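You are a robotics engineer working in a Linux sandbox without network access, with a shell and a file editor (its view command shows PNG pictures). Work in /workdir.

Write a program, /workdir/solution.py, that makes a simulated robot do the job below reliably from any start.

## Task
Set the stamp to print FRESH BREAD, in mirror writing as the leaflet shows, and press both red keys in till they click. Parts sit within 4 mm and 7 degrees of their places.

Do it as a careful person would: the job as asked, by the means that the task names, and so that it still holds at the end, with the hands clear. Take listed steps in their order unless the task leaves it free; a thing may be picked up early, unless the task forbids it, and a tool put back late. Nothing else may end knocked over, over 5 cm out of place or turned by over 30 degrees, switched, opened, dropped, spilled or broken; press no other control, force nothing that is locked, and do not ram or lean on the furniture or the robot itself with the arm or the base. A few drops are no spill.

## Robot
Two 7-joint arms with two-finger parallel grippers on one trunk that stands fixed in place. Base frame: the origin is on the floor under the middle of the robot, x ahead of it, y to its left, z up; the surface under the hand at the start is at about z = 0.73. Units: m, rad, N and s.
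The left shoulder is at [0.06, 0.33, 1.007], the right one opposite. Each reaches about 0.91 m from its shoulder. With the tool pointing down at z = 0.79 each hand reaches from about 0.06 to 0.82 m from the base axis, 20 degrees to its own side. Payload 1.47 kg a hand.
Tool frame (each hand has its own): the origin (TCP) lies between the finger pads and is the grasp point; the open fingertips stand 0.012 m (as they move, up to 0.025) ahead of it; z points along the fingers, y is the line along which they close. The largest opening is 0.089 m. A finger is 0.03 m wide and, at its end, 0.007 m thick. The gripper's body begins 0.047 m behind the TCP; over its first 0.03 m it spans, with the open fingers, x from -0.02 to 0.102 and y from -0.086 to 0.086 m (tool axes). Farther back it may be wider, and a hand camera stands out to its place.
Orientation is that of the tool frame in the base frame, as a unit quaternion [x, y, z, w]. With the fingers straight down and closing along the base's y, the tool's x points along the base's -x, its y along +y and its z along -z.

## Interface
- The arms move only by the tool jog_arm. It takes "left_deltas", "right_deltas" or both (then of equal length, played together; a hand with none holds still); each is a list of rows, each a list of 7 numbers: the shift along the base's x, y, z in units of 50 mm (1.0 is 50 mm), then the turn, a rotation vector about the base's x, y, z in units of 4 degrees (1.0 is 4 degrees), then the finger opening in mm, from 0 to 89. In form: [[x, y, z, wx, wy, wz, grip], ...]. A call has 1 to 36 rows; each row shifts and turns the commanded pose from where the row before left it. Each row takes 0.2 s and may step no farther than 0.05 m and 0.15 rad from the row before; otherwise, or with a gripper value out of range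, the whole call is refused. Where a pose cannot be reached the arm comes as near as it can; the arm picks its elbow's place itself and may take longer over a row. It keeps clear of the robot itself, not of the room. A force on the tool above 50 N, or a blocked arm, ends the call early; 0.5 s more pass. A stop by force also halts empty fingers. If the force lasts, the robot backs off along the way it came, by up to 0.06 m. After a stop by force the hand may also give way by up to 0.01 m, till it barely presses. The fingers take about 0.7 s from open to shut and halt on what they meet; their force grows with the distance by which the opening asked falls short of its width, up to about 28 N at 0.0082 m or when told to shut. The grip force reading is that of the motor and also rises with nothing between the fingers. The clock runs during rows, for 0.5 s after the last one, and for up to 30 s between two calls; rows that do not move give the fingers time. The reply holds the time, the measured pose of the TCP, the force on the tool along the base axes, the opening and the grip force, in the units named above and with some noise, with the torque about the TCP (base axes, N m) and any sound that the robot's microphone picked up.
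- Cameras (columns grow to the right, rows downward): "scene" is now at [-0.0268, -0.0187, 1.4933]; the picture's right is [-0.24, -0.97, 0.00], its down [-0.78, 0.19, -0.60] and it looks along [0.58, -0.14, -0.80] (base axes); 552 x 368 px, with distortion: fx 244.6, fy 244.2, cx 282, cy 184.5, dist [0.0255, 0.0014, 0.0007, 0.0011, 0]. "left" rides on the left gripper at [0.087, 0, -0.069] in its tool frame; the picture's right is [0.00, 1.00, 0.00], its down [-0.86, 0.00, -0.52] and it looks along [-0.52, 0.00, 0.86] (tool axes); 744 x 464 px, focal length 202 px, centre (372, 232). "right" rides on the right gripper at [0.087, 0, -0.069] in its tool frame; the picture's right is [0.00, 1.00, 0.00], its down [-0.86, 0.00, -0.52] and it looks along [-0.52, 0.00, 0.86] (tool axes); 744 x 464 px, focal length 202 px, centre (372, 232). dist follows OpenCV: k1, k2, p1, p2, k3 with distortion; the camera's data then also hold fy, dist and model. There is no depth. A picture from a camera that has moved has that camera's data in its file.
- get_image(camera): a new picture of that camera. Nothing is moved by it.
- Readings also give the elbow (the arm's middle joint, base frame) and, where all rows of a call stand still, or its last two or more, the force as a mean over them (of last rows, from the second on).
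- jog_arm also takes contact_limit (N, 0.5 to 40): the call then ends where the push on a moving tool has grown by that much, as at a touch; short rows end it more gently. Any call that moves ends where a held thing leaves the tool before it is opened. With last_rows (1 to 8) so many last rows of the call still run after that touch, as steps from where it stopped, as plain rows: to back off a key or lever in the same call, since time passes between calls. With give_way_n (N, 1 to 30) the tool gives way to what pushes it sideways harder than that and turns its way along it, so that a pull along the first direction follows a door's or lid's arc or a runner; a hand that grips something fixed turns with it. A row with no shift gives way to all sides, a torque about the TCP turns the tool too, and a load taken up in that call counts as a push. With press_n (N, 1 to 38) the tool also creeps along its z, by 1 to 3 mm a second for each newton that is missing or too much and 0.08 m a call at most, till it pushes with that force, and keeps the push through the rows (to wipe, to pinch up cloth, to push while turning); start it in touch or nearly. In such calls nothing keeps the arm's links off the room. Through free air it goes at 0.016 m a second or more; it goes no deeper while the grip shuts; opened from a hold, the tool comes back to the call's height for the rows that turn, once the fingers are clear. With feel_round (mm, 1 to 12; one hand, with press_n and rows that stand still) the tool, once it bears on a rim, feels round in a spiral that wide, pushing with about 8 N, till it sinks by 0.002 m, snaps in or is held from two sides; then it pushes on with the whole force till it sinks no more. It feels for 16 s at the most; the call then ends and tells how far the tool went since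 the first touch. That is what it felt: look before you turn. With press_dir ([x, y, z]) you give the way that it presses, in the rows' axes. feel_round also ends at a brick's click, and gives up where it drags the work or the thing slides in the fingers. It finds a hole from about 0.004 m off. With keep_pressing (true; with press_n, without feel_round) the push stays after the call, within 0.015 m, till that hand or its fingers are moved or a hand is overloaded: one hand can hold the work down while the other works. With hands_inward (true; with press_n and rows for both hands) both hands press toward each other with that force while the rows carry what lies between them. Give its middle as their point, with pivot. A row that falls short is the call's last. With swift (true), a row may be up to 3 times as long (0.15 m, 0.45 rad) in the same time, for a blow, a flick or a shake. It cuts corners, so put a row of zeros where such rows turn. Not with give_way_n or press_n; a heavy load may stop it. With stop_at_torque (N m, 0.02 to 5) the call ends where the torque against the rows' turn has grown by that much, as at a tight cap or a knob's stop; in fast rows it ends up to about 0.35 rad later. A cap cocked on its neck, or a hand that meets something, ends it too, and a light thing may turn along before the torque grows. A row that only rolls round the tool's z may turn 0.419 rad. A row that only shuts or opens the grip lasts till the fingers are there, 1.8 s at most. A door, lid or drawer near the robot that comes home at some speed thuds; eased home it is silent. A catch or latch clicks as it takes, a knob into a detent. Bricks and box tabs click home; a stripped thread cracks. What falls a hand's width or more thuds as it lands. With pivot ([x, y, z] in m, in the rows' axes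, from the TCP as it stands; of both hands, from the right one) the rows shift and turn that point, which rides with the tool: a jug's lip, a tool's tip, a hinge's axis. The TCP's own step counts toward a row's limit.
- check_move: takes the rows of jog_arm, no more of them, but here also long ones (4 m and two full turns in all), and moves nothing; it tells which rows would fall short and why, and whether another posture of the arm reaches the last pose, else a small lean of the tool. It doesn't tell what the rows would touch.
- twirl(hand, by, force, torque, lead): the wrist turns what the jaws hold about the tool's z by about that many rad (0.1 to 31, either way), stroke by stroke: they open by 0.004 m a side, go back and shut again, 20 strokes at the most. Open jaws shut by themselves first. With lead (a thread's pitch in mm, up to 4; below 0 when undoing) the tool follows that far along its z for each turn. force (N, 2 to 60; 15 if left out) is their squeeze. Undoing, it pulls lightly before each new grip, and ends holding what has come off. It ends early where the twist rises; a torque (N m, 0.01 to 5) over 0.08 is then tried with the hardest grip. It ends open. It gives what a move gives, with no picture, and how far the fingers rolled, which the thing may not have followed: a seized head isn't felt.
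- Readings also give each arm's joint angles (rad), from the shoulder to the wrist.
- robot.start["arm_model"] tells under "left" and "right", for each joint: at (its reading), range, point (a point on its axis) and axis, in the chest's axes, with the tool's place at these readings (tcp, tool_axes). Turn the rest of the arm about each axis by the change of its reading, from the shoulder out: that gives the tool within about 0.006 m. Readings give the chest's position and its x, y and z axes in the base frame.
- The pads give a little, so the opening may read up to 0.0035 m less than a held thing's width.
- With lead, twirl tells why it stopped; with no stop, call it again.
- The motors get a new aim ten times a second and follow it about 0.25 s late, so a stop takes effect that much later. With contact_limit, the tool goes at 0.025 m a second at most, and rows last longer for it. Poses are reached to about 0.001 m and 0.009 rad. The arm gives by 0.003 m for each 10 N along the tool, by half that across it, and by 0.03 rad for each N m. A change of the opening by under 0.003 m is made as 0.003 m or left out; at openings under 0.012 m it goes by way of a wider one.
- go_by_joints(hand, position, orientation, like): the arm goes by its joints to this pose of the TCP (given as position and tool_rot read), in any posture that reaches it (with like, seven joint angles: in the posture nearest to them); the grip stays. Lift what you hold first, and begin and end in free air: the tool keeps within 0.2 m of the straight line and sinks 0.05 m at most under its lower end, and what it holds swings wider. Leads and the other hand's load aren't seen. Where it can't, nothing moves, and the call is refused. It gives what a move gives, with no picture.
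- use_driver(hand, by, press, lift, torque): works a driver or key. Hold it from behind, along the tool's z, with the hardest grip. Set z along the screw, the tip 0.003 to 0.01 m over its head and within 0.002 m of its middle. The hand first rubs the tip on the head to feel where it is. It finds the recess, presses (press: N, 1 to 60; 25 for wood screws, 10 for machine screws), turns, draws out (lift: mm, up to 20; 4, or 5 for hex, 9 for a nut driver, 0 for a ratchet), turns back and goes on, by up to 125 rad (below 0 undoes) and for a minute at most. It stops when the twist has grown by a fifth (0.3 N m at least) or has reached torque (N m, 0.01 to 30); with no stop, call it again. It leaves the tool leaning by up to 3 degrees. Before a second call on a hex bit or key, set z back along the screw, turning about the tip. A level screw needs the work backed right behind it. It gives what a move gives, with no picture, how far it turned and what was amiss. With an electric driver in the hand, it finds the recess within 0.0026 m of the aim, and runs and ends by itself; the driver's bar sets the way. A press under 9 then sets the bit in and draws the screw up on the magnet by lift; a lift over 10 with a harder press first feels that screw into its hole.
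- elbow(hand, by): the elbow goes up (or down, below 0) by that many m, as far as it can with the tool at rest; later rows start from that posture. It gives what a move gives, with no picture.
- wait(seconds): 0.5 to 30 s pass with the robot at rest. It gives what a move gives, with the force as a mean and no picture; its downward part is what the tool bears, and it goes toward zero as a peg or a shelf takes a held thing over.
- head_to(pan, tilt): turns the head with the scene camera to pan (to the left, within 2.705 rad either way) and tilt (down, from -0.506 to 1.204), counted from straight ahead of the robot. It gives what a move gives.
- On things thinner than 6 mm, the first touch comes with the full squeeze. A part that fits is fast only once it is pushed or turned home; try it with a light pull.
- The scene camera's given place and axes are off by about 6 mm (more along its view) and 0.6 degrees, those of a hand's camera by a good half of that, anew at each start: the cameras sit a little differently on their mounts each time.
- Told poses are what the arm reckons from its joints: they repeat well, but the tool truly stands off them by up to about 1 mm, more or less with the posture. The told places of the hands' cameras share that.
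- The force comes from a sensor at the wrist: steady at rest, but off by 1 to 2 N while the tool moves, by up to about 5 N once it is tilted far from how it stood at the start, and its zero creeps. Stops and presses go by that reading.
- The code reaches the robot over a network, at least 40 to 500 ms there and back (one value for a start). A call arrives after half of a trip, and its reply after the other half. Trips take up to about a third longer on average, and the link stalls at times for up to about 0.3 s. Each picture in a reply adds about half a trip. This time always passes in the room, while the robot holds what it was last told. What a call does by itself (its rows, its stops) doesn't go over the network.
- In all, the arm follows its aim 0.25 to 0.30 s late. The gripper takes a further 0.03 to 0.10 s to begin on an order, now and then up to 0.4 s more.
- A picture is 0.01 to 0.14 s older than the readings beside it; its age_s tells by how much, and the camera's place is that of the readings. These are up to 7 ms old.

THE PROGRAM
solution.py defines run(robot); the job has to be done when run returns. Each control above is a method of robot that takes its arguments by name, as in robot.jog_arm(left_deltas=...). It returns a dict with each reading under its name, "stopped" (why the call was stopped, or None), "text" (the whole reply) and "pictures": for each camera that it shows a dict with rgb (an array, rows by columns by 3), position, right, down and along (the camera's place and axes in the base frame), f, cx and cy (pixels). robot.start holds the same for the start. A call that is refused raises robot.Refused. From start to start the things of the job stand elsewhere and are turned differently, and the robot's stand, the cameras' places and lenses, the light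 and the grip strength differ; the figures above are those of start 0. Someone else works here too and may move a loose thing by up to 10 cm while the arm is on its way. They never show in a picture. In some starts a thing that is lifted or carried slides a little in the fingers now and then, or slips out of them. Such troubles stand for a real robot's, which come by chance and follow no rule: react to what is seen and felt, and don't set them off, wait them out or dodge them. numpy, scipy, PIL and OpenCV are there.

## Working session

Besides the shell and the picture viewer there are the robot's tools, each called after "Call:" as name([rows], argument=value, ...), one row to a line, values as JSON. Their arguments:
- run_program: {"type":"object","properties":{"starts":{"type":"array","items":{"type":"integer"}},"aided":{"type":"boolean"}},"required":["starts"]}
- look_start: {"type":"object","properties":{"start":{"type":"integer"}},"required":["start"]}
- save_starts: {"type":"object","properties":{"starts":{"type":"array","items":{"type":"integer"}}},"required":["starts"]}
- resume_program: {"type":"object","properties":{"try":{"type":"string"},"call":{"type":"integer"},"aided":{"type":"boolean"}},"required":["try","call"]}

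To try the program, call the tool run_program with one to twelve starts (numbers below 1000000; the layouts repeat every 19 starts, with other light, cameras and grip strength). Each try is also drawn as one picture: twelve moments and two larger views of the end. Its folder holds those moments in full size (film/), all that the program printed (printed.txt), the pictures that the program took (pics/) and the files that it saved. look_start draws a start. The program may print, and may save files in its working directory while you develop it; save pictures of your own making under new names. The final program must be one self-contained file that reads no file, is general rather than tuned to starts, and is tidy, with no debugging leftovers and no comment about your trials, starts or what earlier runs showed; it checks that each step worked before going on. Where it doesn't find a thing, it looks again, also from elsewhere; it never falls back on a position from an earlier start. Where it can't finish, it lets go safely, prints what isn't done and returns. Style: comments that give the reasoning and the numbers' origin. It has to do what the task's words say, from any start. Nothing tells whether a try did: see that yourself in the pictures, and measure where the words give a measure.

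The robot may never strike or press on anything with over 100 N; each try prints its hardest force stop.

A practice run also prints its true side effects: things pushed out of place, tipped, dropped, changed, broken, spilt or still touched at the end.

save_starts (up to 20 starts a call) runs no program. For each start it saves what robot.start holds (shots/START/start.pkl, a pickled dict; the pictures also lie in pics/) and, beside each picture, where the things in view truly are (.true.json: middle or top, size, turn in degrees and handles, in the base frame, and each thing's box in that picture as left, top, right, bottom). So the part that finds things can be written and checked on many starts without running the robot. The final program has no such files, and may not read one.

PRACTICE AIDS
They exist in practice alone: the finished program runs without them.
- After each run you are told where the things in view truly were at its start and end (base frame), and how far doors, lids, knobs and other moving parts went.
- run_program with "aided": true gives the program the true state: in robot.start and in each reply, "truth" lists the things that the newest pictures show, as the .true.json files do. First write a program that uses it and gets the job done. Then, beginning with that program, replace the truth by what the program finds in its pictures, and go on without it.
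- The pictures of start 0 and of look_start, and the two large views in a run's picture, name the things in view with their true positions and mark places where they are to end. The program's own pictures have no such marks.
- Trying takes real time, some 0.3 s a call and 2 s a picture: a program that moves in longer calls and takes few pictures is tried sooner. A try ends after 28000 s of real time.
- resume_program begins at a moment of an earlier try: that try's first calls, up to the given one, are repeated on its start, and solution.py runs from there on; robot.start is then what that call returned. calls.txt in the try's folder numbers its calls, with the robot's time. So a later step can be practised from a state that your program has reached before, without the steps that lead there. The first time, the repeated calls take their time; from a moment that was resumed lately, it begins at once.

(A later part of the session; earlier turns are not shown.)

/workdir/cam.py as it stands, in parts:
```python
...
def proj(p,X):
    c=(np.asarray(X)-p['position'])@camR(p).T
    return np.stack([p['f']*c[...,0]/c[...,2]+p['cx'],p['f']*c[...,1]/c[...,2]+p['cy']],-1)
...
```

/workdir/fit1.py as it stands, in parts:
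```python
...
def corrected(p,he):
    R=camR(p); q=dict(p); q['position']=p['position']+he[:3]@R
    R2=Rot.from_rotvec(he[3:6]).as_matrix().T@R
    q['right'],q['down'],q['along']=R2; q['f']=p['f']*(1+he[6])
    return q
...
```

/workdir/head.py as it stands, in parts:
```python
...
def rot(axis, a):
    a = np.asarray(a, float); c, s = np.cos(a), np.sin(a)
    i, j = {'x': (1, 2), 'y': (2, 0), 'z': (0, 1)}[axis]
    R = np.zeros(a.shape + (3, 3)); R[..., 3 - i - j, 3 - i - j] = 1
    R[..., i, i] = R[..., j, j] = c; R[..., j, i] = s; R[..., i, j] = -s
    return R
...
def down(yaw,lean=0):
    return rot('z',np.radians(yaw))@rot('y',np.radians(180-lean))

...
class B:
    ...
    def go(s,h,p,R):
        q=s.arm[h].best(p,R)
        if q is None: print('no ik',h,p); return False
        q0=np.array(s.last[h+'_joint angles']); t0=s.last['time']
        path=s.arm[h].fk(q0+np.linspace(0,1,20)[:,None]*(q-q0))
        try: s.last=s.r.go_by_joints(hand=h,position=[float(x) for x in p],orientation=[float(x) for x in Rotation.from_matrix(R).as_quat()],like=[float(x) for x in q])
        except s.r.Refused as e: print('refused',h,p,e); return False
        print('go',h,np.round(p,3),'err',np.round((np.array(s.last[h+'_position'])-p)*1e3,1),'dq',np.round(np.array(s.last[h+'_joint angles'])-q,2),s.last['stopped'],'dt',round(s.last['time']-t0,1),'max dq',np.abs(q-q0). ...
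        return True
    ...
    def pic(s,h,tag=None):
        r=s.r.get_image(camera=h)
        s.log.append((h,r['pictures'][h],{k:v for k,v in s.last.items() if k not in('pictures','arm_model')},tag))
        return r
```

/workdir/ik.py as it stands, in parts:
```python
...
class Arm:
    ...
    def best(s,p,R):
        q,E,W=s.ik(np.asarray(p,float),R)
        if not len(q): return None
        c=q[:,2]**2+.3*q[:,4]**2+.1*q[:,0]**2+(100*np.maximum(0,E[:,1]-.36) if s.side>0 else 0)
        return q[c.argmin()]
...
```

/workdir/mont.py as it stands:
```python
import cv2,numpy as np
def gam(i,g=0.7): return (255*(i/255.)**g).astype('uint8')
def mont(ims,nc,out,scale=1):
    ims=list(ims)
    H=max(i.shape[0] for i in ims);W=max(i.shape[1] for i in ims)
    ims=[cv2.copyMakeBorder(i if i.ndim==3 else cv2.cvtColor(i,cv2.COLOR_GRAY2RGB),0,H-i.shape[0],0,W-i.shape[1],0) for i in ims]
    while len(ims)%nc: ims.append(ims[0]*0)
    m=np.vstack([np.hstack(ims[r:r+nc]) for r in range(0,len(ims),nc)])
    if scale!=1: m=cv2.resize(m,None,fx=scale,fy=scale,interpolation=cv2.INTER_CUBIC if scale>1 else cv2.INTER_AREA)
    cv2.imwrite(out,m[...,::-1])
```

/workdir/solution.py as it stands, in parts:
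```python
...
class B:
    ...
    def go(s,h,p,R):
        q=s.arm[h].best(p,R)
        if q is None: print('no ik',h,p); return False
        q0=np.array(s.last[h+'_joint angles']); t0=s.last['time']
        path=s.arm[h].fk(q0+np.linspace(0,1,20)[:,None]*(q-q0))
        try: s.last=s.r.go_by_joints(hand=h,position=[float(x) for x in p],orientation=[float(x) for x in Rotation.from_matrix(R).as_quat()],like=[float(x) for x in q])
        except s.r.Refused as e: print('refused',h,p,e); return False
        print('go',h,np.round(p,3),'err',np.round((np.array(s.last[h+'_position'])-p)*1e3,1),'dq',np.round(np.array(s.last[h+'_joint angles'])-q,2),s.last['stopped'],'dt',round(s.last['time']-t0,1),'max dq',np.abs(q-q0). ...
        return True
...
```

View /workdir/v/a.png

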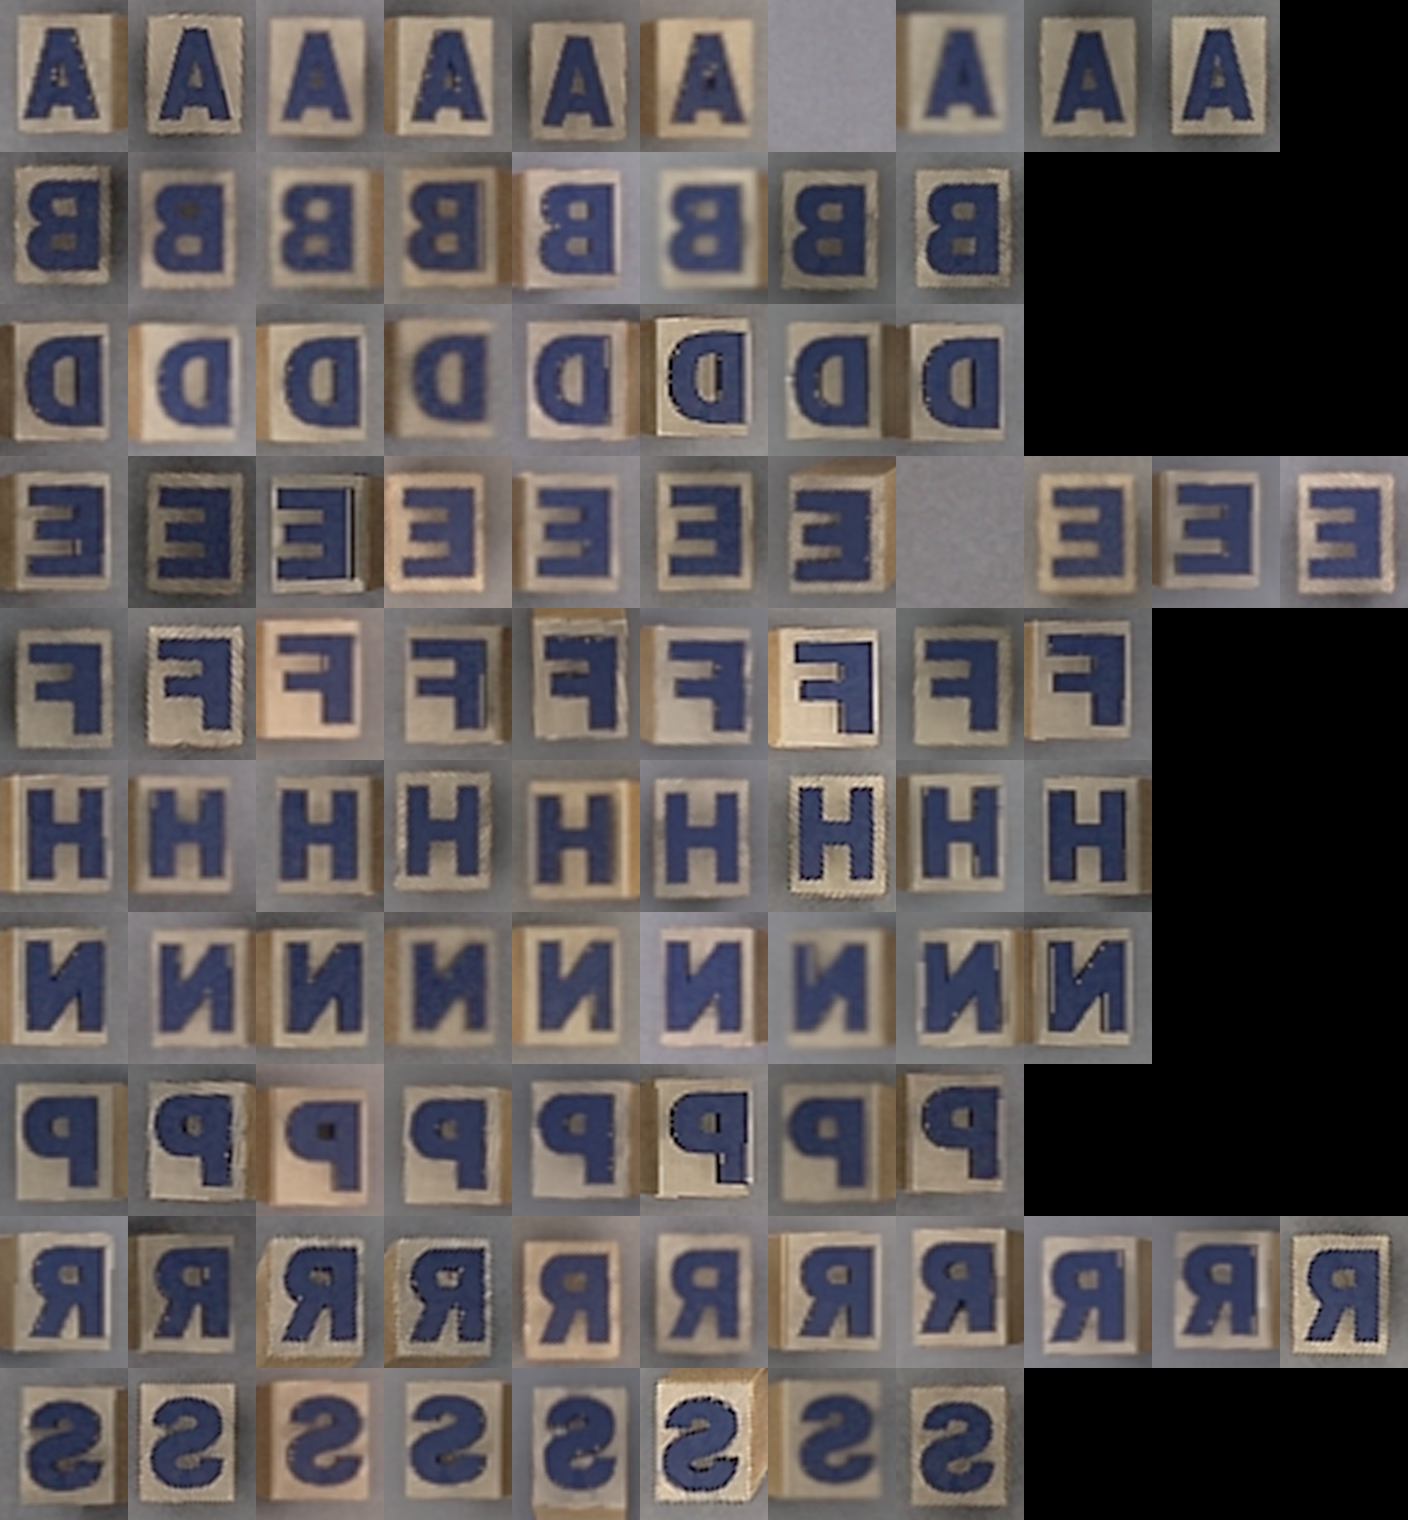

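```bash
cd /workdir; cp solution.py collect.py; cat head.py > solution.py; cat >> solution.py <<'E'

np.set_printoptions(precision=2,suppress=True,linewidth=170)
def run(robot):
    b=B(robot); T=robot.start['truth']; h='right'
    P=lambda:np.array(b.last[h+'_position']); RR=lambda:Rotation.from_quat(b.last[h+'_tool_rot']).as_matrix()
    def show(tag,ref):
        r=b.last; print(tag,(P()-ref)*1e3,'F',r.get(h+'_mean force',r[h+'_force']),'M',r[h+'_moment'],'op',r[h+'_opening'],r[h+'_finger_force'],r['stopped'],round(r['time'],1))
    def rows(rs,**kw):
        b.last=robot.jog_arm(**{h+'_deltas':[[float(x) for x in r] for r in rs]},**kw)
    def shift(d,g,n=1,still=1,**kw): rows([list(np.array(d)/n/.05)+[0,0,0,g]]*n+[[0]*6+[g]]*still,**kw)
    st=[t for t in T if 'stamp' in t['name']][0]; H=[t for t in T if 'letter h' in t['name']][0]
    R=down(H['yaw']); c=np.array(H['centre'][:2]+[.83])
    b.go(h,c,R); show('hover',c)
    for i in range(3):
        p=b.pic(h)['pictures'][h]; print('  cam',(p['position']-c)@R*1e3,p.get('age_s'))
    b.last=robot.wait(seconds=.5); show('wait',c)
    p=b.pic(h)['pictures'][h]; print('  cam',(p['position']-c)@R*1e3)
    shift([0,0,0],46,still=3); show('zero',c)
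    c[2]=.769; shift([0,0,-.061],46,3); show('down',c)
    for i in range(2): shift(c-P(),46); show('fix',c)
    rows([[0]*6+[0]]); show('shut',c); b.pic(h,'held')
    c[2]=.85; shift([0,0,.081],0,3); show('up',c); b.pic(h,'held')
    S=rot('z',np.radians(st['yaw'])); o=np.array(st['centre'][:2]+[0])
    R=down(st['yaw']); c=o+S@[-.054,.026,.82]
    b.go(h,c,R); show('over',c); b.pic(h,'over')
    z0=.768+.039
    c[2]=z0+.003; shift(c-P(),0); show('low',c)
    for dy in (3,2,1,-3,-2,-1,0):
        c=o+S@[-.054,.026+dy*1e-3,z0+.003]; shift(c-P(),0,still=2); show('dy %d'%dy,c)
        shift([0,0,-.008],0,8,0,contact_limit=3); show('   touch',c)
        b.last=robot.wait(seconds=.5); show('   wait',c)
        shift([0,0,-.0015],0,1,2); show('   more',c); print('      local F,M',np.array(b.last[h+'_mean force'])@S,np.array(b.last[h+'_moment'])@S*1e3)
        shift([0,0,c[2]-P()[2]],0)
    shift([0,0,-.02],0,20,0,contact_limit=3); show('seat',c); b.pic(h,'seat')
    shift(S@[-.008,0,0],0,8,0,contact_limit=2); show('slide',c)
    print(b.last['text'])
    rows([[0]*6+[42]]); show('open',c)
    shift([0,0,.06],42,2); b.pic(h,'after')
    pickle.dump(b.log,open('log.pkl','wb'))
E
```

```text
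(no output)
```

Call:
run_program(starts=[0], aided=true)

```text
start 0: the program ran to its end; ended at 80 s after 58 calls; force stops 0; side effects: none; picture: runs/007_start0/film.png
truly, at the start (base frame, m): word stamp middle [0.609, -0.062, 0.749], turned -87.0 degrees; letter h block middle [0.692, -0.378, 0.744], turned 71.0 degrees; letter s block middle [0.668, -0.225, 0.744], turned 133.0 degrees; letter e block middle [0.63, -0.398, 0.744], turned 166.0 degrees; letter r block middle [0.506, -0.048, 0.744], turned -49.0 degrees; letter f block middle [0.735, 0.129, 0.744], turned -127.0 degrees; letter d block middle [0.587, -0.235, 0.744], turned -158.0 degrees; letter a block middle [0.589, -0.471, 0.744], turned -41.0 degrees; letter e block middle [0.718, -0.004, 0.744], turned -158.0 degrees; letter r block middle [0.4, 0.009, 0.744], turned 153.0 degrees; letter b block middle [0.73, -0.055, 0.744], turned 71.0 degrees; red lock key middle [0.407, -0.333, 0.738], turned 175.0 degrees; red lock key middle [0.544, 0.076, 0.738], turned -150.0 degrees; letter n block middle [0.555, -0.302, 0.744], turned -1.0 degrees; letter p block middle [0.555, 0.184, 0.744], turned -84.0 degrees
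truly, at the end (base frame, m): word stamp middle [0.608, -0.062, 0.749], turned -87.0 degrees; letter h block middle [0.631, -0.01, 0.77], turned -88.0 degrees; letter s block middle [0.668, -0.225, 0.744], turned 133.0 degrees; letter e block middle [0.63, -0.398, 0.744], turned 166.0 degrees; letter r block middle [0.506, -0.048, 0.744], turned -49.0 degrees; letter f block middle [0.735, 0.129, 0.744], turned -127.0 degrees; letter d block middle [0.587, -0.235, 0.744], turned -158.0 degrees; letter a block middle [0.589, -0.471, 0.744], turned -41.0 degrees; letter e block middle [0.718, -0.004, 0.744], turned -158.0 degrees; letter r block middle [0.4, 0.009, 0.744], turned 153.0 degrees; letter b block middle [0.73, -0.055, 0.744], turned 71.0 degrees; red lock key middle [0.407, -0.333, 0.738], turned 175.0 degrees; red lock key middle [0.544, 0.076, 0.738], turned -150.0 degrees; letter p block middle [0.555, 0.184, 0.744], turned -84.0 degrees; leaflet middle [0.887, -0.022, 0.863], turned -87.0 degrees; letter n block middle [0.555, -0.302, 0.744], turned -1.0 degrees
3 27.7 None 59.2
   touch [ 0.26  0.57 -7.1 ] F [-0.3, 0.3, -0.6] M [-0.06, -0.04, 0.0] op 0.03 28.3 None 61.5
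   wait [ 0.36  0.47 -7.3 ] F [-0.04, 0.24, -0.5] M [-0.11, 0.0, 0.0] op 0.03 28.1 None 62.7
   more [ 0.46  0.17 -8.4 ] F [-0.04, 0.17, -0.52] M [-0.06, 0.04, 0.01] op 0.03 27.6 None 64.0
      local F,M [-0.17 -0.03 -0.52] [-43.09 -57.82  10.  ]
dy 0 [0.36 0.01 0.6 ] F [-0.1, 0.25, -0.56] M [-0.08, -0.02, 0.0] op 0.03 28.0 None 66.4
   touch [-0.04  0.11 -5.7 ] F [-0.3, -0.1, -0.6] M [0.0, 0.04, 0.0] op 0.03 27.3 stopped in row 8 (right hand): the force on the tool changed by as much as was asked; the commanded pose now lies on the row's line, as far along as the tool got 68.9
   wait [ 0.16  0.21 -5.4 ] F [-0.42, 0.03, -0.44] M [0.01, 0.01, 0.0] op 0.03 27.6 None 70.1
   more [ 0.06  0.31 -5.7 ] F [-1.7, -0.35, 1.43] M [-0.02, 0.05, 0.02] op 0.03 28.1 None 71.5
      local F,M [ 0.26 -1.72  1.43] [-50.98 -17.36  20.  ]
seat [-0.04  0.21 -5.7 ] F [-0.5, 0.3, 0.0] M [-0.05, -0.01, 0.01] op 0.03 28.2 stopped in row 7 (right hand): the force on the tool changed by as much as was asked; the commanded pose now lies on the row's line, as far along as the tool got 74.8
slide [-0.04  4.61 -5.1 ] F [-0.1, 0.1, -0.6] M [-0.03, -0.01, 0.0] op 0.03 28.0 stopped in row 6 (right hand): the force on the tool changed by as much as was asked; the commanded pose now lies on the row's line, as far along as the tool got 77.0
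time: 77.0
left_position: [0.3738, 0.1171, 1.0692]
left_tool_rot: [-0.001, 1.0, 0.0, 0.0]
left_force: [-0.7, -0.2, -0.1]
left_moment: [0.04, -0.1, 0.0]
left_opening: 0.0888
left_finger_force: 0.0
left_joint angles: [1.061, -0.37, -0.382, 2.086, -0.136, 1.401, -2.416]
left_elbow: [0.048, 0.3922, 1.2982]
right_position: [0.6321, -0.0021, 0.8049]
right_tool_rot: [0.687, 0.727, -0.001, 0.001]
right_force: [-0.1, 0.1, -0.6]
right_moment: [-0.03, -0.01, 0.0]
right_opening: 0.03
right_finger_force: 28.0
right_joint angles: [0.504, 0.831, 0.024, 1.295, -0.023, 1.018, -1.094]
right_elbow: [0.28, -0.207, 1.1661]
right joints allow a turn about the tool's z of: [4.538, -2.269]
chest position: [-0.0, -0.0, 1.0071]
chest axes: [[1.0, 0.0, 0.0], [0.0, 1.0, 0.0], [0.0, 0.0, 1.0]]
head pan, tilt: [-0.243, 0.929]
stopped in row 6 (right hand): the force on the tool changed by as much as was asked; the commanded pose now lies on the row's line, as far along as the tool got
open [-0.34  3.61 -5.2 ] F [-0.02, 0.08, -0.49] M [0.0, 0.0, 0.0] op 0.0421 0.2 None 78.2
```

```bash
cd /workdir; cut -c1-150 runs/007_start0/printed.txt | head -60; cat > /tmp/a.py <<'E'
import sys,pickle; sys.path.insert(0,'/workdir')
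from mont import *
L=pickle.load(open('runs/007_start0/log.pkl','rb'))
mont([gam(l[1]['rgb']) for l in L if l[3]],2,'v/a.png')
E
python3 /tmp/a.py
```

```text
go right [ 0.69 -0.38  0.83] err [ 0.1  0.2 -0.3] dq [ 0.02 -0.   -0.03  0.    0.02 -0.01 -0.01] None dt 5.6 max dq 4.3 minz 0.83
hover [ 0.1  0.2 -0.3] F [0.1, 0.1, -0.1] M [-0.01, 0.02, 0.01] op 0.0888 0.1 None 5.6
  cam [ 87.    -0.13 -69.9 ] 0.021
  cam [ 87.    -0.13 -69.9 ] 0.045
  cam [ 87.    -0.13 -70.  ] 0.029
wait [0.2 0.3 0. ] F [0.07, 0.08, 0.02] M [-0.01, 0.02, 0.01] op 0.0888 0.1 None 7.6
  cam [ 87.    -0.13 -70.  ]
zero [0.2 0.3 0. ] F [0.06, 0.06, -0.03] M [-0.03, 0.02, 0.01] op 0.0459 0.2 None 9.7
down [ 0.  -0.1  0. ] F [-0.2, 0.1, 0.1] M [-0.02, -0.03, 0.0] op 0.0459 0.0 None 11.2
fix [ 0.1 -0.1  0.3] F [0.1, -0.2, -0.2] M [0.03, 0.02, 0.0] op 0.0459 0.1 None 12.3
fix [ 0.  -0.1  0.3] F [0.0, -0.1, -0.1] M [0.02, -0.01, 0.0] op 0.0459 0.0 None 13.4
shut [ 0.   0.  -0.1] F [0.11, 0.05, 0.13] M [-0.01, 0.03, 0.0] op 0.03 28.4 None 14.8
up [ 0.1 -0.2  0.1] F [-0.1, 0.2, -0.3] M [-0.04, -0.02, 0.0] op 0.03 28.3 None 16.5
go right [ 0.63 -0.01  0.82] err [-0.2 -0.4  0. ] dq [-0.   -0.    0.01  0.01 -0.01 -0.01  0.01] None dt 4.4 max dq 2.9 minz 0.82
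over [-0.24 -0.39  0.  ] F [0.3, -0.1, -0.6] M [0.02, 0.04, 0.0] op 0.03 28.3 None 20.9
low [ 0.26  0.81 -0.3 ] F [-0.2, 0.2, -0.3] M [-0.04, -0.02, 0.01] op 0.03 27.4 None 22.4
dy 3 [-0.33 -0.44  0.4 ] F [0.02, 0.27, -0.34] M [-0.05, 0.02, 0.0] op 0.03 27.4 None 23.6
   touch [-0.63 -0.34 -4.4 ] F [-0.2, 0.3, 0.0] M [-0.03, 0.03, -0.02] op 0.03 28.2 stopped in row 7 (right hand): the force on the tool changed by as
   wait [-0.43 -0.34 -4.1 ] F [-0.27, 0.13, -0.09] M [-0.03, 0.03, -0.01] op 0.03 28.0 None 27.0
   more [-0.73 -0.24 -4.5 ] F [-0.92, -0.03, 1.29] M [-0.04, 0.02, -0.01] op 0.03 28.0 None 28.3
      local F,M [-0.02 -0.92  1.29] [-22.07 -38.9  -10.  ]
dy 2 [0.06 0.81 0.7 ] F [0.02, 0.03, -0.23] M [-0.02, -0.01, 0.0] op 0.03 27.1 None 30.7
   touch [-0.64  0.41 -5.8 ] F [-0.3, 0.2, -0.2] M [-0.05, 0.03, 0.0] op 0.03 28.0 stopped in row 8 (right hand): the force on the tool changed by as 
   wait [-0.54  0.41 -5.6 ] F [-0.29, 0.11, -0.2] M [-0.07, 0.06, 0.0] op 0.03 27.5 None 34.4
   more [-0.24  0.51 -5.7 ] F [-2.53, -0.44, 1.66] M [-0.03, 0.05, -0.04] op 0.03 28.1 None 35.7
      local F,M [ 0.31 -2.55  1.66] [-51.5  -27.34 -40.  ]
dy 1 [-0.04 -0.14 -0.4 ] F [-0.08, 0.03, -0.58] M [-0.01, -0.01, 0.0] op 0.03 28.4 None 38.1
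   touch [-0.14 -0.14 -7.9 ] F [0.0, 0.0, -0.7] M [0.0, 0.0, 0.0] op 0.03 27.8 None 40.4
   wait [-0.24 -0.14 -7.8 ] F [-0.11, 0.13, -0.58] M [-0.01, -0.04, 0.0] op 0.03 27.9 None 41.6
   more [  0.06   0.06 -10.  ] F [0.14, 0.17, -0.46] M [-0.03, 0.01, 0.01] op 0.03 27.6 None 42.9
      local F,M [-0.16  0.15 -0.46] [-11.56 -29.44  10.  ]
dy -3 [0.26 0.17 0.4 ] F [-0.05, 0.12, -0.64] M [-0.03, 0.0, 0.0] op 0.03 27.1 None 45.4
   touch [ 0.46 -0.03 -3.1 ] F [0.2, 0.2, 0.0] M [-0.02, 0.0, -0.01] op 0.03 27.9 stopped in row 5 (right hand): the force on the tool changed by as m
   wait [ 0.46 -0.03 -3.1 ] F [0.14, 0.18, -0.12] M [-0.04, 0.0, -0.01] op 0.03 28.4 None 48.4
   more [ 0.56  0.07 -3.2 ] F [-0.17, -0.15, 1.52] M [-0.01, 0.04, 0.0] op 0.03 27.9 None 49.6
      local F,M [ 0.14 -0.18  1.52] [-40.47  -7.89   0.  ]
dy -2 [ 0.26 -0.28  0.4 ] F [0.12, 0.06, -0.48] M [-0.03, -0.02, -0.01] op 0.03 28.3 None 52.0
   touch [ 1.06  0.32 -4.7 ] F [1.3, 0.9, 0.2] M [-0.1, -0.04, -0.02] op 0.03 27.8 stopped in row 8 (right hand): the force on the tool changed by as 
   wait [ 0.06 -0.28 -3.9 ] F [1.34, 0.76, 0.25] M [0.01, -0.06, -0.03] op 0.03 28.3 None 55.5
   more [ 0.76 -0.38 -5.1 ] F [1.83, 0.18, 1.82] M [-0.03, -0.12, -0.03] op 0.03 27.6 None 56.8
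      local F,M [-0.08  1.84  1.82] [118.27 -36.24 -30.  ]
dy -1 [-0.14 -0.43  0.9 ] F [0.01, 0.13, -0.65] M [-0.04, -0.03, -0.01] op 0.03 27.7 None 59.2
   touch [ 0.26  0.57 -7.1 ] F [-0.3, 0.3, -0.6] M [-0.06, -0.04, 0.0] op 0.03 28.3 None 61.5
   wait [ 0.36  0.47 -7.3 ] F [-0.04, 0.24, -0.5] M [-0.11, 0.0, 0.0] op 0.03 28.1 None 62.7
   more [ 0.46  0.17 -8.4 ] F [-0.04, 0.17, -0.52] M [-0.06, 0.04, 0.01] op 0.03 27.6 None 64.0
      local F,M [-0.17 -0.03 -0.52] [-43.09 -57.82  10.  ]
dy 0 [0.36 0.01 0.6 ] F [-0.1, 0.25, -0.56] M [-0.08, -0.02, 0.0] op 0.03 28.0 None 66.4
   touch [-0.04  0.11 -5.7 ] F [-0.3, -0.1, -0.6] M [0.0, 0.04, 0.0] op 0.03 27.3 stopped in row 8 (right hand): the force on the tool changed by as m
   wait [ 0.16  0.21 -5.4 ] F [-0.42, 0.03, -0.44] M [0.01, 0.01, 0.0] op 0.03 27.6 None 70.1
   more [ 0.06  0.31 -5.7 ] F [-1.7, -0.35, 1.43] M [-0.02, 0.05, 0.02] op 0.03 28.1 None 71.5
      local F,M [ 0.26 -1.72  1.43] [-50.98 -17.36  20.  ]
seat [-0.04  0.21 -5.7 ] F [-0.5, 0.3, 0.0] M [-0.05, -0.01, 0.01] op 0.03 28.2 stopped in row 7 (right hand): the force on the tool changed by as muc
slide [-0.04  4.61 -5.1 ] F [-0.1, 0.1, -0.6] M [-0.03, -0.01, 0.0] op 0.03 28.0 stopped in row 6 (right hand): the force on the tool changed by as mu
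time: 77.0
left_position: [0.3738, 0.1171, 1.0692]
left_tool_rot: [-0.001, 1.0, 0.0, 0.0]
left_force: [-0.7, -0.2, -0.1]
left_moment: [0.04, -0.1, 0.0]
left_opening: 0.0888
left_finger_force: 0.0
```

View /workdir/v/a.png

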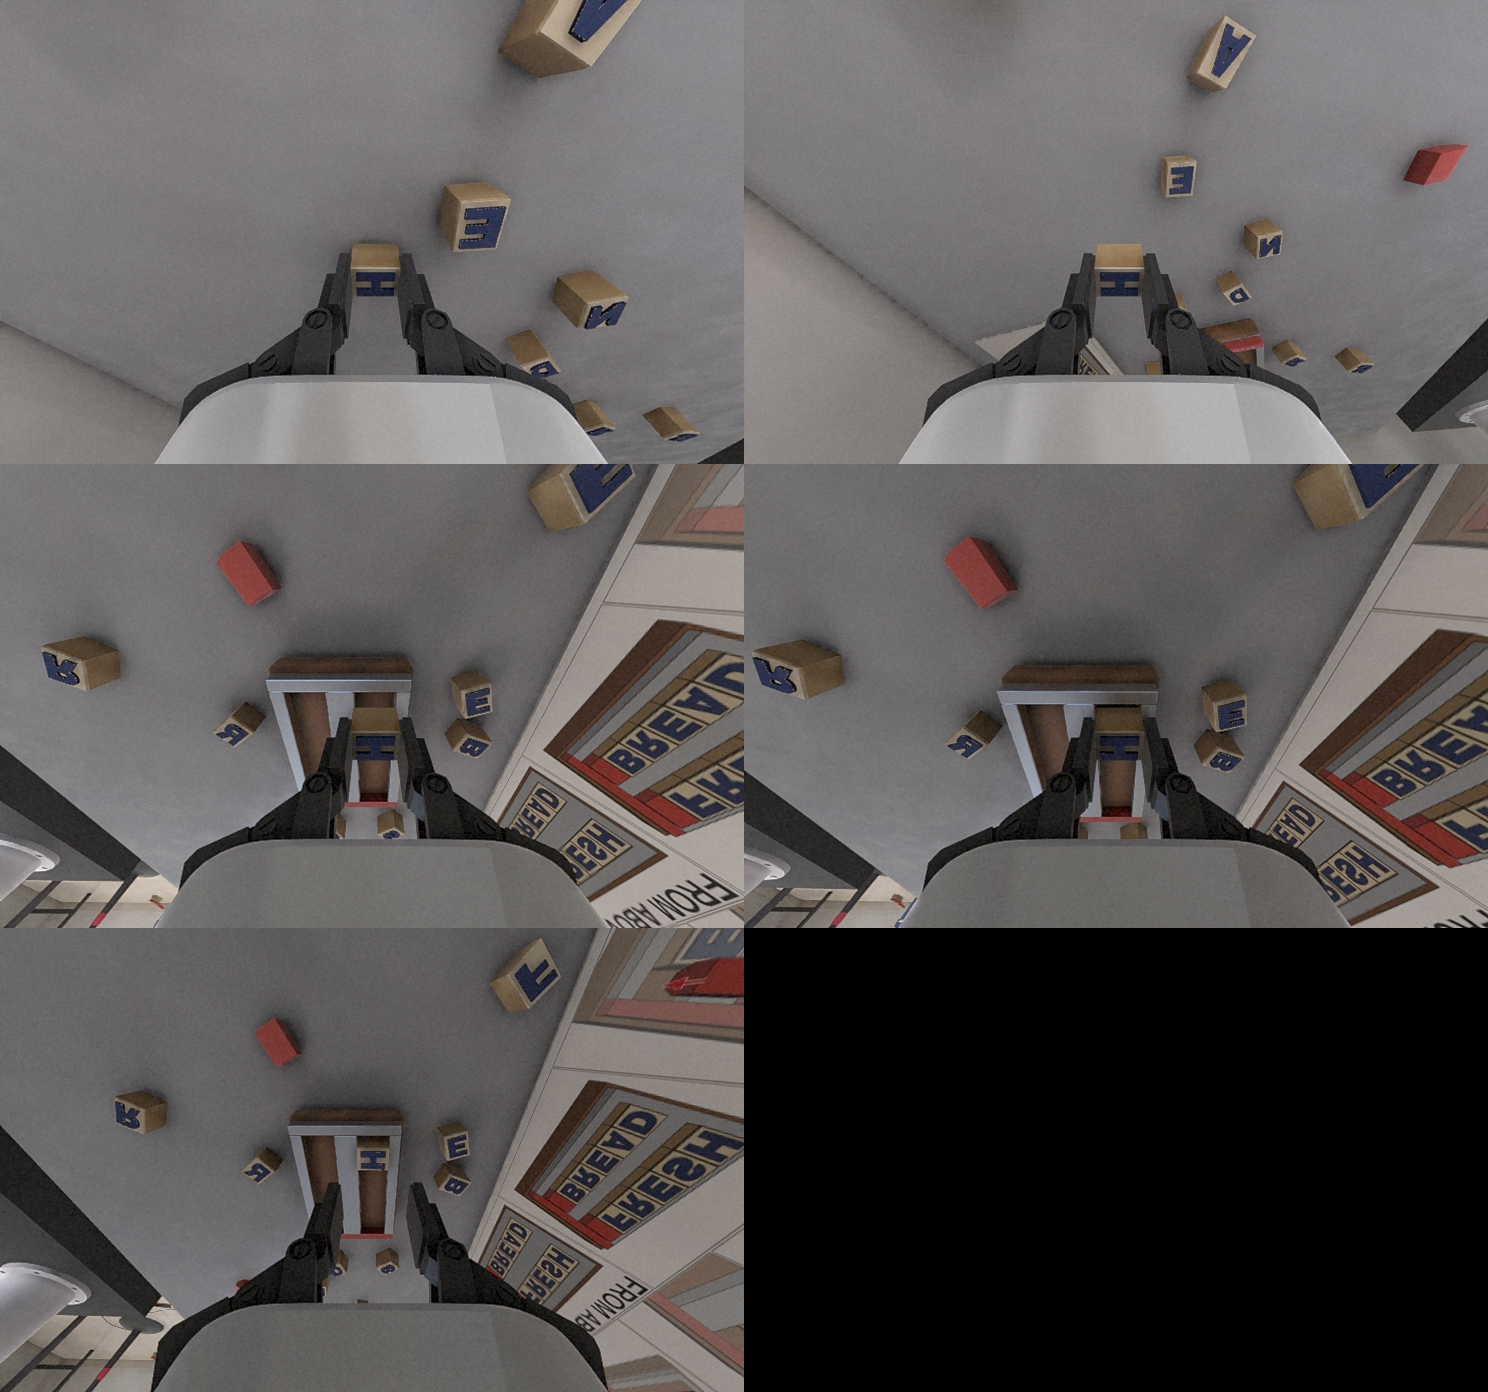

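```bash
cd /workdir; cat > /tmp/a.py <<'E'
import sys,pickle; sys.path.insert(0,'/workdir')
from mont import *; from cam import *; from fit1 import corrected
L=pickle.load(open('runs/004_start0/log.pkl','rb'))
print(type(L),len(L)); 
E,xs=pickle.load(open('fing.pkl','rb'))
ims=[]
for l in L:
    p=l[1] if isinstance(l,tuple) else l
    q=corrected(p,np.r_[xs[0,'right'][:6],0]); uv=proj(q,np.array([.4075,-.333,.738])); d=np.linalg.norm(q['position']-[.4075,-.333,.738])
    print(uv,d,(q['position']-[.4075,-.333,.738]).round(3))
    if 30<uv[0]<714 and 30<uv[1]<434 and d<.25:
        r=int(.028/d*202*1.2); x,y=uv.astype(int); ims.append(cv2.resize(gam(cv2.getRectSubPix(p['rgb'],(2*r,2*r),(float(x),float(y)))),(360,360),interpolation=cv2.INTER_CUBIC))
mont(ims,4,'v/a.png')
E
python3 /tmp/a.py
```

```text
<class 'list'> 8
[376.41 240.05] 0.12845150602488 [-0.07  0.    0.11]
[376.85 260.74] 0.1312087714714172 [-0.11  0.01  0.08]
[376.91 238.91] 0.12854367421071372 [0.   0.07 0.11]
[376.65 259.03] 0.1302814443969286 [0.01 0.1  0.08]
[374.83 237.23] 0.12767451824651344 [ 0.07 -0.    0.11]
[374.82 261.12] 0.13033836275266755 [ 0.1  -0.01  0.08]
[374.82 238.47] 0.1282275398006014 [-0.   -0.07  0.11]
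[374.24 259.87] 0.13069374184514165 [-0.01 -0.1   0.08]
```

View /workdir/v/a.png

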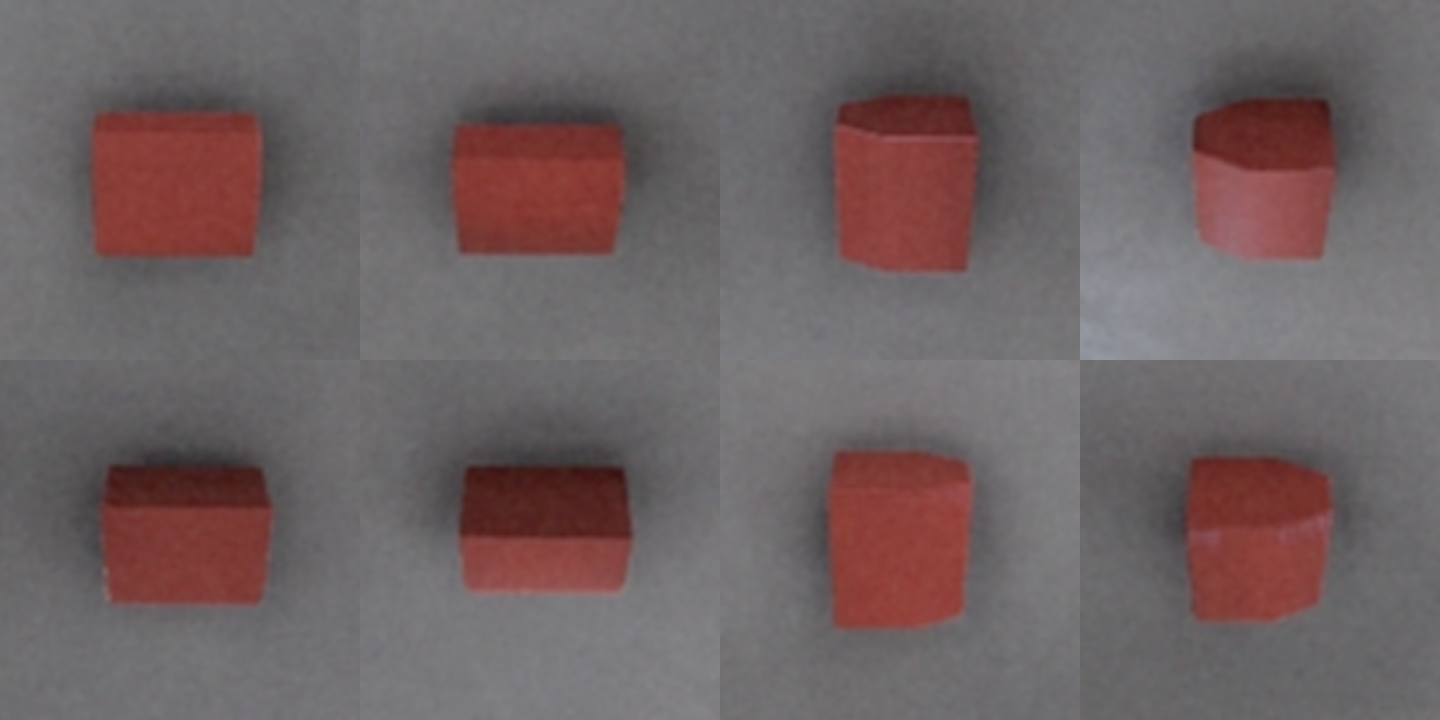

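```bash
cd /workdir; cat head.py > solution.py; cat >> solution.py <<'E'

np.set_printoptions(precision=2,suppress=True,linewidth=170)
def run(robot):
    b=B(robot); T=robot.start['truth']; h='right'
    P=lambda:np.array(b.last[h+'_position']); RR=lambda:Rotation.from_quat(b.last[h+'_tool_rot']).as_matrix()
    def show(tag,ref):
        r=b.last; print(tag,(P()-ref)*1e3,'F',r.get(h+'_mean force',r[h+'_force']),'op',r[h+'_opening'],(r['stopped'] or '')[:17],[k+str(r[k]) for k in r if 'sound' in k])
    def rows(rs,**kw):
        b.last=robot.jog_arm(**{h+'_deltas':[[float(x) for x in r] for r in rs]},**kw)
    def shift(d,g,n=1,still=1,**kw): rows([list(np.array(d)/n/.05)+[0,0,0,g]]*n+[[0]*6+[g]]*still,**kw)
    def grip(g): rows([[0]*6+[g]])
    def find(n,k=0): return [t for t in T if n in t['name']][k]
    def take(c,R,back=.06):
        b.go(h,c-R[:,2]*back,R); grip(46); shift(c-P(),46,3); grip(0); show('shut',c); shift([0,0,.07],0,3)
    st=find('stamp'); S=rot('z',np.radians(st['yaw'])); o=np.array(st['centre'][:2]+[0])
    for i,(n,k) in enumerate([('letter h',0),('letter s',0),('letter e',0),('letter d',0),('letter a',0)]):
        t=find(n,k); R=down(t['yaw']); take(np.array(t['centre'][:2]+[.769])-R[:,0]*.006,R)
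        c=o+S@[-.0569+.0242*i+.006+.0025,.026,.83]; b.go(h,c,down(st['yaw'])); c[2]=.81; shift(c-P(),0)
        c[2]=.795; shift([0,0,-.017],0,6,0,contact_limit=4); show('seat',c)
        shift(S@[-.003,0,0]+[0,0,.0005],0,2); show('slide',c); grip(42); shift([0,0,.06],42,2)
    key=[t for t in T if 'key' in t['name'] and t['centre'][1]<0][0]
    R=down(key['yaw']); take(np.array(key['centre'][:2]+[.733+.0255]),R)
    k=np.array([.45,-.22,.73]); c=k+[0,0,.0285]; b.go(h,c+[0,0,.05],down(0)); shift([0,0,-.045],0,2); shift([0,0,-.008],0,4,0,contact_limit=3); show('lay',c); grip(46); shift([0,0,.06],46,2)
    R=down(180,-60); c=k+[-.005,0,.002]-R@[-.015,0,.0255]; inkey=c-(k+[0,0,.008])
    b.go(h,c+[-.04,0,.08],R); b.pic(h,'a'); shift(c+[0,0,.03]-P(),46,3); shift([0,0,-.03],46,6,0,contact_limit=4); show('tilt',c); b.pic(h,'a'); grip(0); show('shut',c); shift([0,0,.08],0,3); b.pic(h,'a')
    M=rot('z',np.pi)@rot('y',np.pi/2); R=M@R; c=k+[0,0,.012]+M@inkey
    b.go(h,c+[0,0,.08],R); shift([0,0,-.075],0,3); shift([0,0,-.008],0,8,0,contact_limit=3); show('stand',c); b.pic(h,'a'); grip(46); shift([0,0,.06],46,3); b.pic(h,'a')
    R=down(0); take(k+[.009,0,.024-.010+.0255],R); b.pic(h,'a')
    c=o+S@[.0605+.009,.026,.84]; b.go(h,c,down(st['yaw'])); b.pic(h,'a'); c[2]=.812; shift(c-P(),0)
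    c[2]=.7955; shift([0,0,-.018],0,9,0,contact_limit=4); show('key',c); b.pic(h,'a'); grip(42); shift([0,0,.04],42,2); b.pic(h,'a'); grip(0)
    c=o+S@[.063,.026,.83]; b.go(h,c,down(st['yaw']+90)); c[2]=.8051
    shift([0,0,-.03],0,15,0,contact_limit=3); show('touch',c)
    for i in range(12):
        shift([0,0,-.001],0,1,2); show('push',c)
        if 'click' in b.last['text']: print([l for l in b.last['text'].split('\n') if 'click' in l], b.last.keys())
        if b.last[h+'_force'][2]>35: break
    shift([0,0,.06],0,2); b.pic(h,'a')
    pickle.dump(b.log,open('log.pkl','wb'))
E
sed -i "s/^        print('go',h/        if 0: print('go',h/" solution.py
```

```text
(no output)
```

Call:
run_program(starts=[0], aided=true)

```text
start 0: the program ran to its end; ended at 169 s after 110 calls; force stops 1, the hardest at 50 N; side effects: none; picture: runs/008_start0/film.png
truly, at the start (base frame, m): word stamp middle [0.609, -0.062, 0.749], turned -87.0 degrees; letter h block middle [0.692, -0.378, 0.744], turned 71.0 degrees; letter s block middle [0.668, -0.225, 0.744], turned 133.0 degrees; letter e block middle [0.63, -0.398, 0.744], turned 166.0 degrees; letter r block middle [0.506, -0.048, 0.744], turned -49.0 degrees; letter f block middle [0.735, 0.129, 0.744], turned -127.0 degrees; letter d block middle [0.587, -0.235, 0.744], turned -158.0 degrees; letter a block middle [0.589, -0.471, 0.744], turned -41.0 degrees; letter e block middle [0.718, -0.004, 0.744], turned -158.0 degrees; letter r block middle [0.4, 0.009, 0.744], turned 153.0 degrees; letter b block middle [0.73, -0.055, 0.744], turned 71.0 degrees; red lock key middle [0.407, -0.333, 0.738], turned 175.0 degrees; red lock key middle [0.544, 0.076, 0.738], turned -150.0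 degrees; letter n block middle [0.555, -0.302, 0.744], turned -1.0 degrees; letter p block middle [0.555, 0.184, 0.744], turned -84.0 degrees
truly, at the end (base frame, m): word stamp middle [0.61, -0.062, 0.749], turned -87.0 degrees; letter h block middle [0.632, -0.004, 0.77], turned -87.0 degrees; letter s block middle [0.634, -0.028, 0.77], turned -87.0 degrees; letter e block middle [0.635, -0.052, 0.77], turned -87.0 degrees; letter r block middle [0.506, -0.048, 0.744], turned -49.0 degrees; letter f block middle [0.735, 0.129, 0.744], turned -127.0 degrees; letter d block middle [0.636, -0.076, 0.77], turned -87.0 degrees; letter a block middle [0.637, -0.1, 0.77], turned -87.0 degrees; letter e block middle [0.718, -0.004, 0.744], turned -158.0 degrees; letter r block middle [0.4, 0.009, 0.744], turned 153.0 degrees; letter b block middle [0.73, -0.055, 0.744], turned 71.0 degrees; red lock key middle [0.482, -0.221, 0.738], turned 0.0 degrees; red lock key middle [0.544, 0.076, 0.738], turned -150.0 degrees; letter n block middle [0.555, -0.302, 0.744], turned -1.0 degrees; leaflet middle [0.887, -0.022, 0.863], turned -87.0 degrees; letter p block middle [0.555, 0.184, 0.744], turned -84.0 degrees
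shut [-0.05 -0.37 -0.4 ] F [0.01, 0.07, 0.1] op 0.03  []
seat [ 0.17 -0.19 -0.2 ] F [0.1, -0.2, 2.2] op 0.03  []
slide [-0.03  2.61 -0.4 ] F [1.1, -1.3, 2.3] op 0.03  []
shut [-0.11  0.41  1.2 ] F [-0.16, -0.05, 1.31] op 0.03  []
seat [-0.1  -0.43  1.5 ] F [0.2, -0.1, 0.2] op 0.03 stopped in row 6  []
slide [-0.4   2.77  1.5 ] F [0.5, 0.0, -0.1] op 0.03  []
shut [-0.28 -0.15  0.1 ] F [0.11, 0.18, -0.17] op 0.03  []
seat [ 0.24 -0.56  0.  ] F [0.1, 0.3, -0.1] op 0.03 stopped in row 6  []
slide [ 0.04  2.24 -0.2 ] F [0.4, 0.1, -0.1] op 0.03  []
shut [-0.44  0.25  0.1 ] F [-0.25, 0.16, -0.47] op 0.03  []
seat [0.47 0.11 0.1 ] F [0.4, 0.1, -0.2] op 0.03 stopped in row 6  []
slide [-0.03  2.81 -0.1 ] F [0.3, -0.1, -0.2] op 0.03  []
shut [ 0.17  0.14 -0.4 ] F [0.32, 0.35, -0.16] op 0.03  []
seat [ 0.2   0.17 -0.8 ] F [-0.1, 0.1, 2.1] op 0.03  []
slide [ 0.1   3.37 -0.6 ] F [0.0, -0.9, 2.3] op 0.03  []
shut [-0.2  0.7  0. ] F [0.16, 0.05, -0.15] op 0.0289  []
lay [0.  0.  0.2] F [-0.1, 0.3, 0.0] op 0.0289 stopped in row 4  []
no ik right [ 0.39 -0.22  0.84]
tilt [ 0.18  0.3  -0.74] F [-0.2, -0.1, -0.5] op 0.0459  []
shut [ 0.18  0.3  -0.54] F [-0.17, 0.21, -0.43] op 0.0289  []
stand [ 0.34  0.3  -2.38] F [0.1, 0.4, -0.1] op 0.0289 stopped in row 8  []
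shut [-0.6 -0.4  0.7] F [-0.6, -0.16, 1.91] op 0.0 stopped in row 1  []
key [-0.    0.24 -0.7 ] F [-0.1, 0.1, -0.3] op 0.0  []
touch [ 0.24  0.15 -5.3 ] F [0.2, 0.0, -0.2] op 0.0  []
push [ 0.44  0.25 -6.2 ] F [0.0, 0.17, -0.32] op 0.0  []
push [ 0.44 -0.05 -7.2 ] F [-0.16, 0.12, -0.05] op 0.0  []
push [ 0.54 -0.05 -7.2 ] F [-0.46, -0.18, 1.32] op 0.0  []
push [ 0.74  0.05 -7.3 ] F [-1.07, -0.51, 3.49] op 0.0  []
push [ 0.74  0.05 -7.3 ] F [-0.53, -0.78, 4.56] op 0.0  []
push [ 0.74  0.15 -7.3 ] F [-0.31, -0.64, 4.5] op 0.0  []
push [ 0.94  0.15 -7.4 ] F [-1.76, -1.08, 7.26] op 0.0  []
push [ 0.84  0.35 -7.6 ] F [-2.38, -0.74, 8.78] op 0.0  []
push [ 0.84  0.35 -7.6 ] F [-2.24, -0.58, 8.77] op 0.0  []
push [ 0.94  0.35 -7.6 ] F [-3.25, -0.97, 10.44] op 0.0  []
push [ 1.04  0.35 -7.7 ] F [-4.29, -1.33, 12.12] op 0.0  []
push [ 1.14  0.45 -7.7 ] F [-5.27, -1.69, 13.74] op 0.0  []
```

```bash
cd /workdir; sed -n 56,72p runs/008_start0/calls.txt | cut -c1-150; cat > /tmp/a.py <<'E'
import sys; sys.path.insert(0,'/workdir')
from ik import *
a=Arm('right')
for p in ([.45,-.22],[.55,-.22],[.5,-.05],[.6,-.3],[.45,.1]):
  for lean in (-60,30):
    print(p,lean,''.join('#' if all(a.best(p+[z],down(y,lean)) is not None for z in (.76,.84)) else '.' for y in range(0,360,15)))
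E
python3 /tmp/a.py
```

```text
56 94.1 s go_by_joints
57 95.0 s jog_arm
58 96.5 s jog_arm
59 98.2 s jog_arm
60 99.7 s jog_arm
61 103.8 s go_by_joints
62 105.2 s jog_arm
63 106.8 s jog_arm
64 107.9 s jog_arm
65 109.2 s jog_arm
66 109.4 s get_image
67 111.0 s jog_arm
68 112.9 s jog_arm
69 113.1 s get_image
70 114.3 s jog_arm
71 115.8 s jog_arm
72 116.0 s get_image
[0.45, -0.22] -60 #############.##########
[0.45, -0.22] 30 ########################
[0.55, -0.22] -60 ....###################.
[0.55, -0.22] 30 ########################
[0.5, -0.05] -60 ......##################
[0.5, -0.05] 30 ########################
[0.6, -0.3] -60 ....#################...
[0.6, -0.3] 30 ########################
[0.45, 0.1] -60 ........###############.
[0.45, 0.1] 30 ########################
```

```bash
cd /workdir; python3 - <<'E'
s=open('solution.py').read()
a=s.index("    for i,(n,k) in enumerate"); b=s.index("    k=np.array([.45,-.22,.73])")
s=s[:a]+s[b:]
s=s.replace("[.45,-.22,.73]","[.56,-.21,.73]").replace("if q is None: print('no ik',h,p); return False","assert q is not None")
s=s.replace("st=find('stamp');","st=dict(centre=[.61,-.062],yaw=-87);").replace("T=robot.start['truth']","T=None")
open('solution.py','w').write(s)
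E
```

```text
(no output)
```

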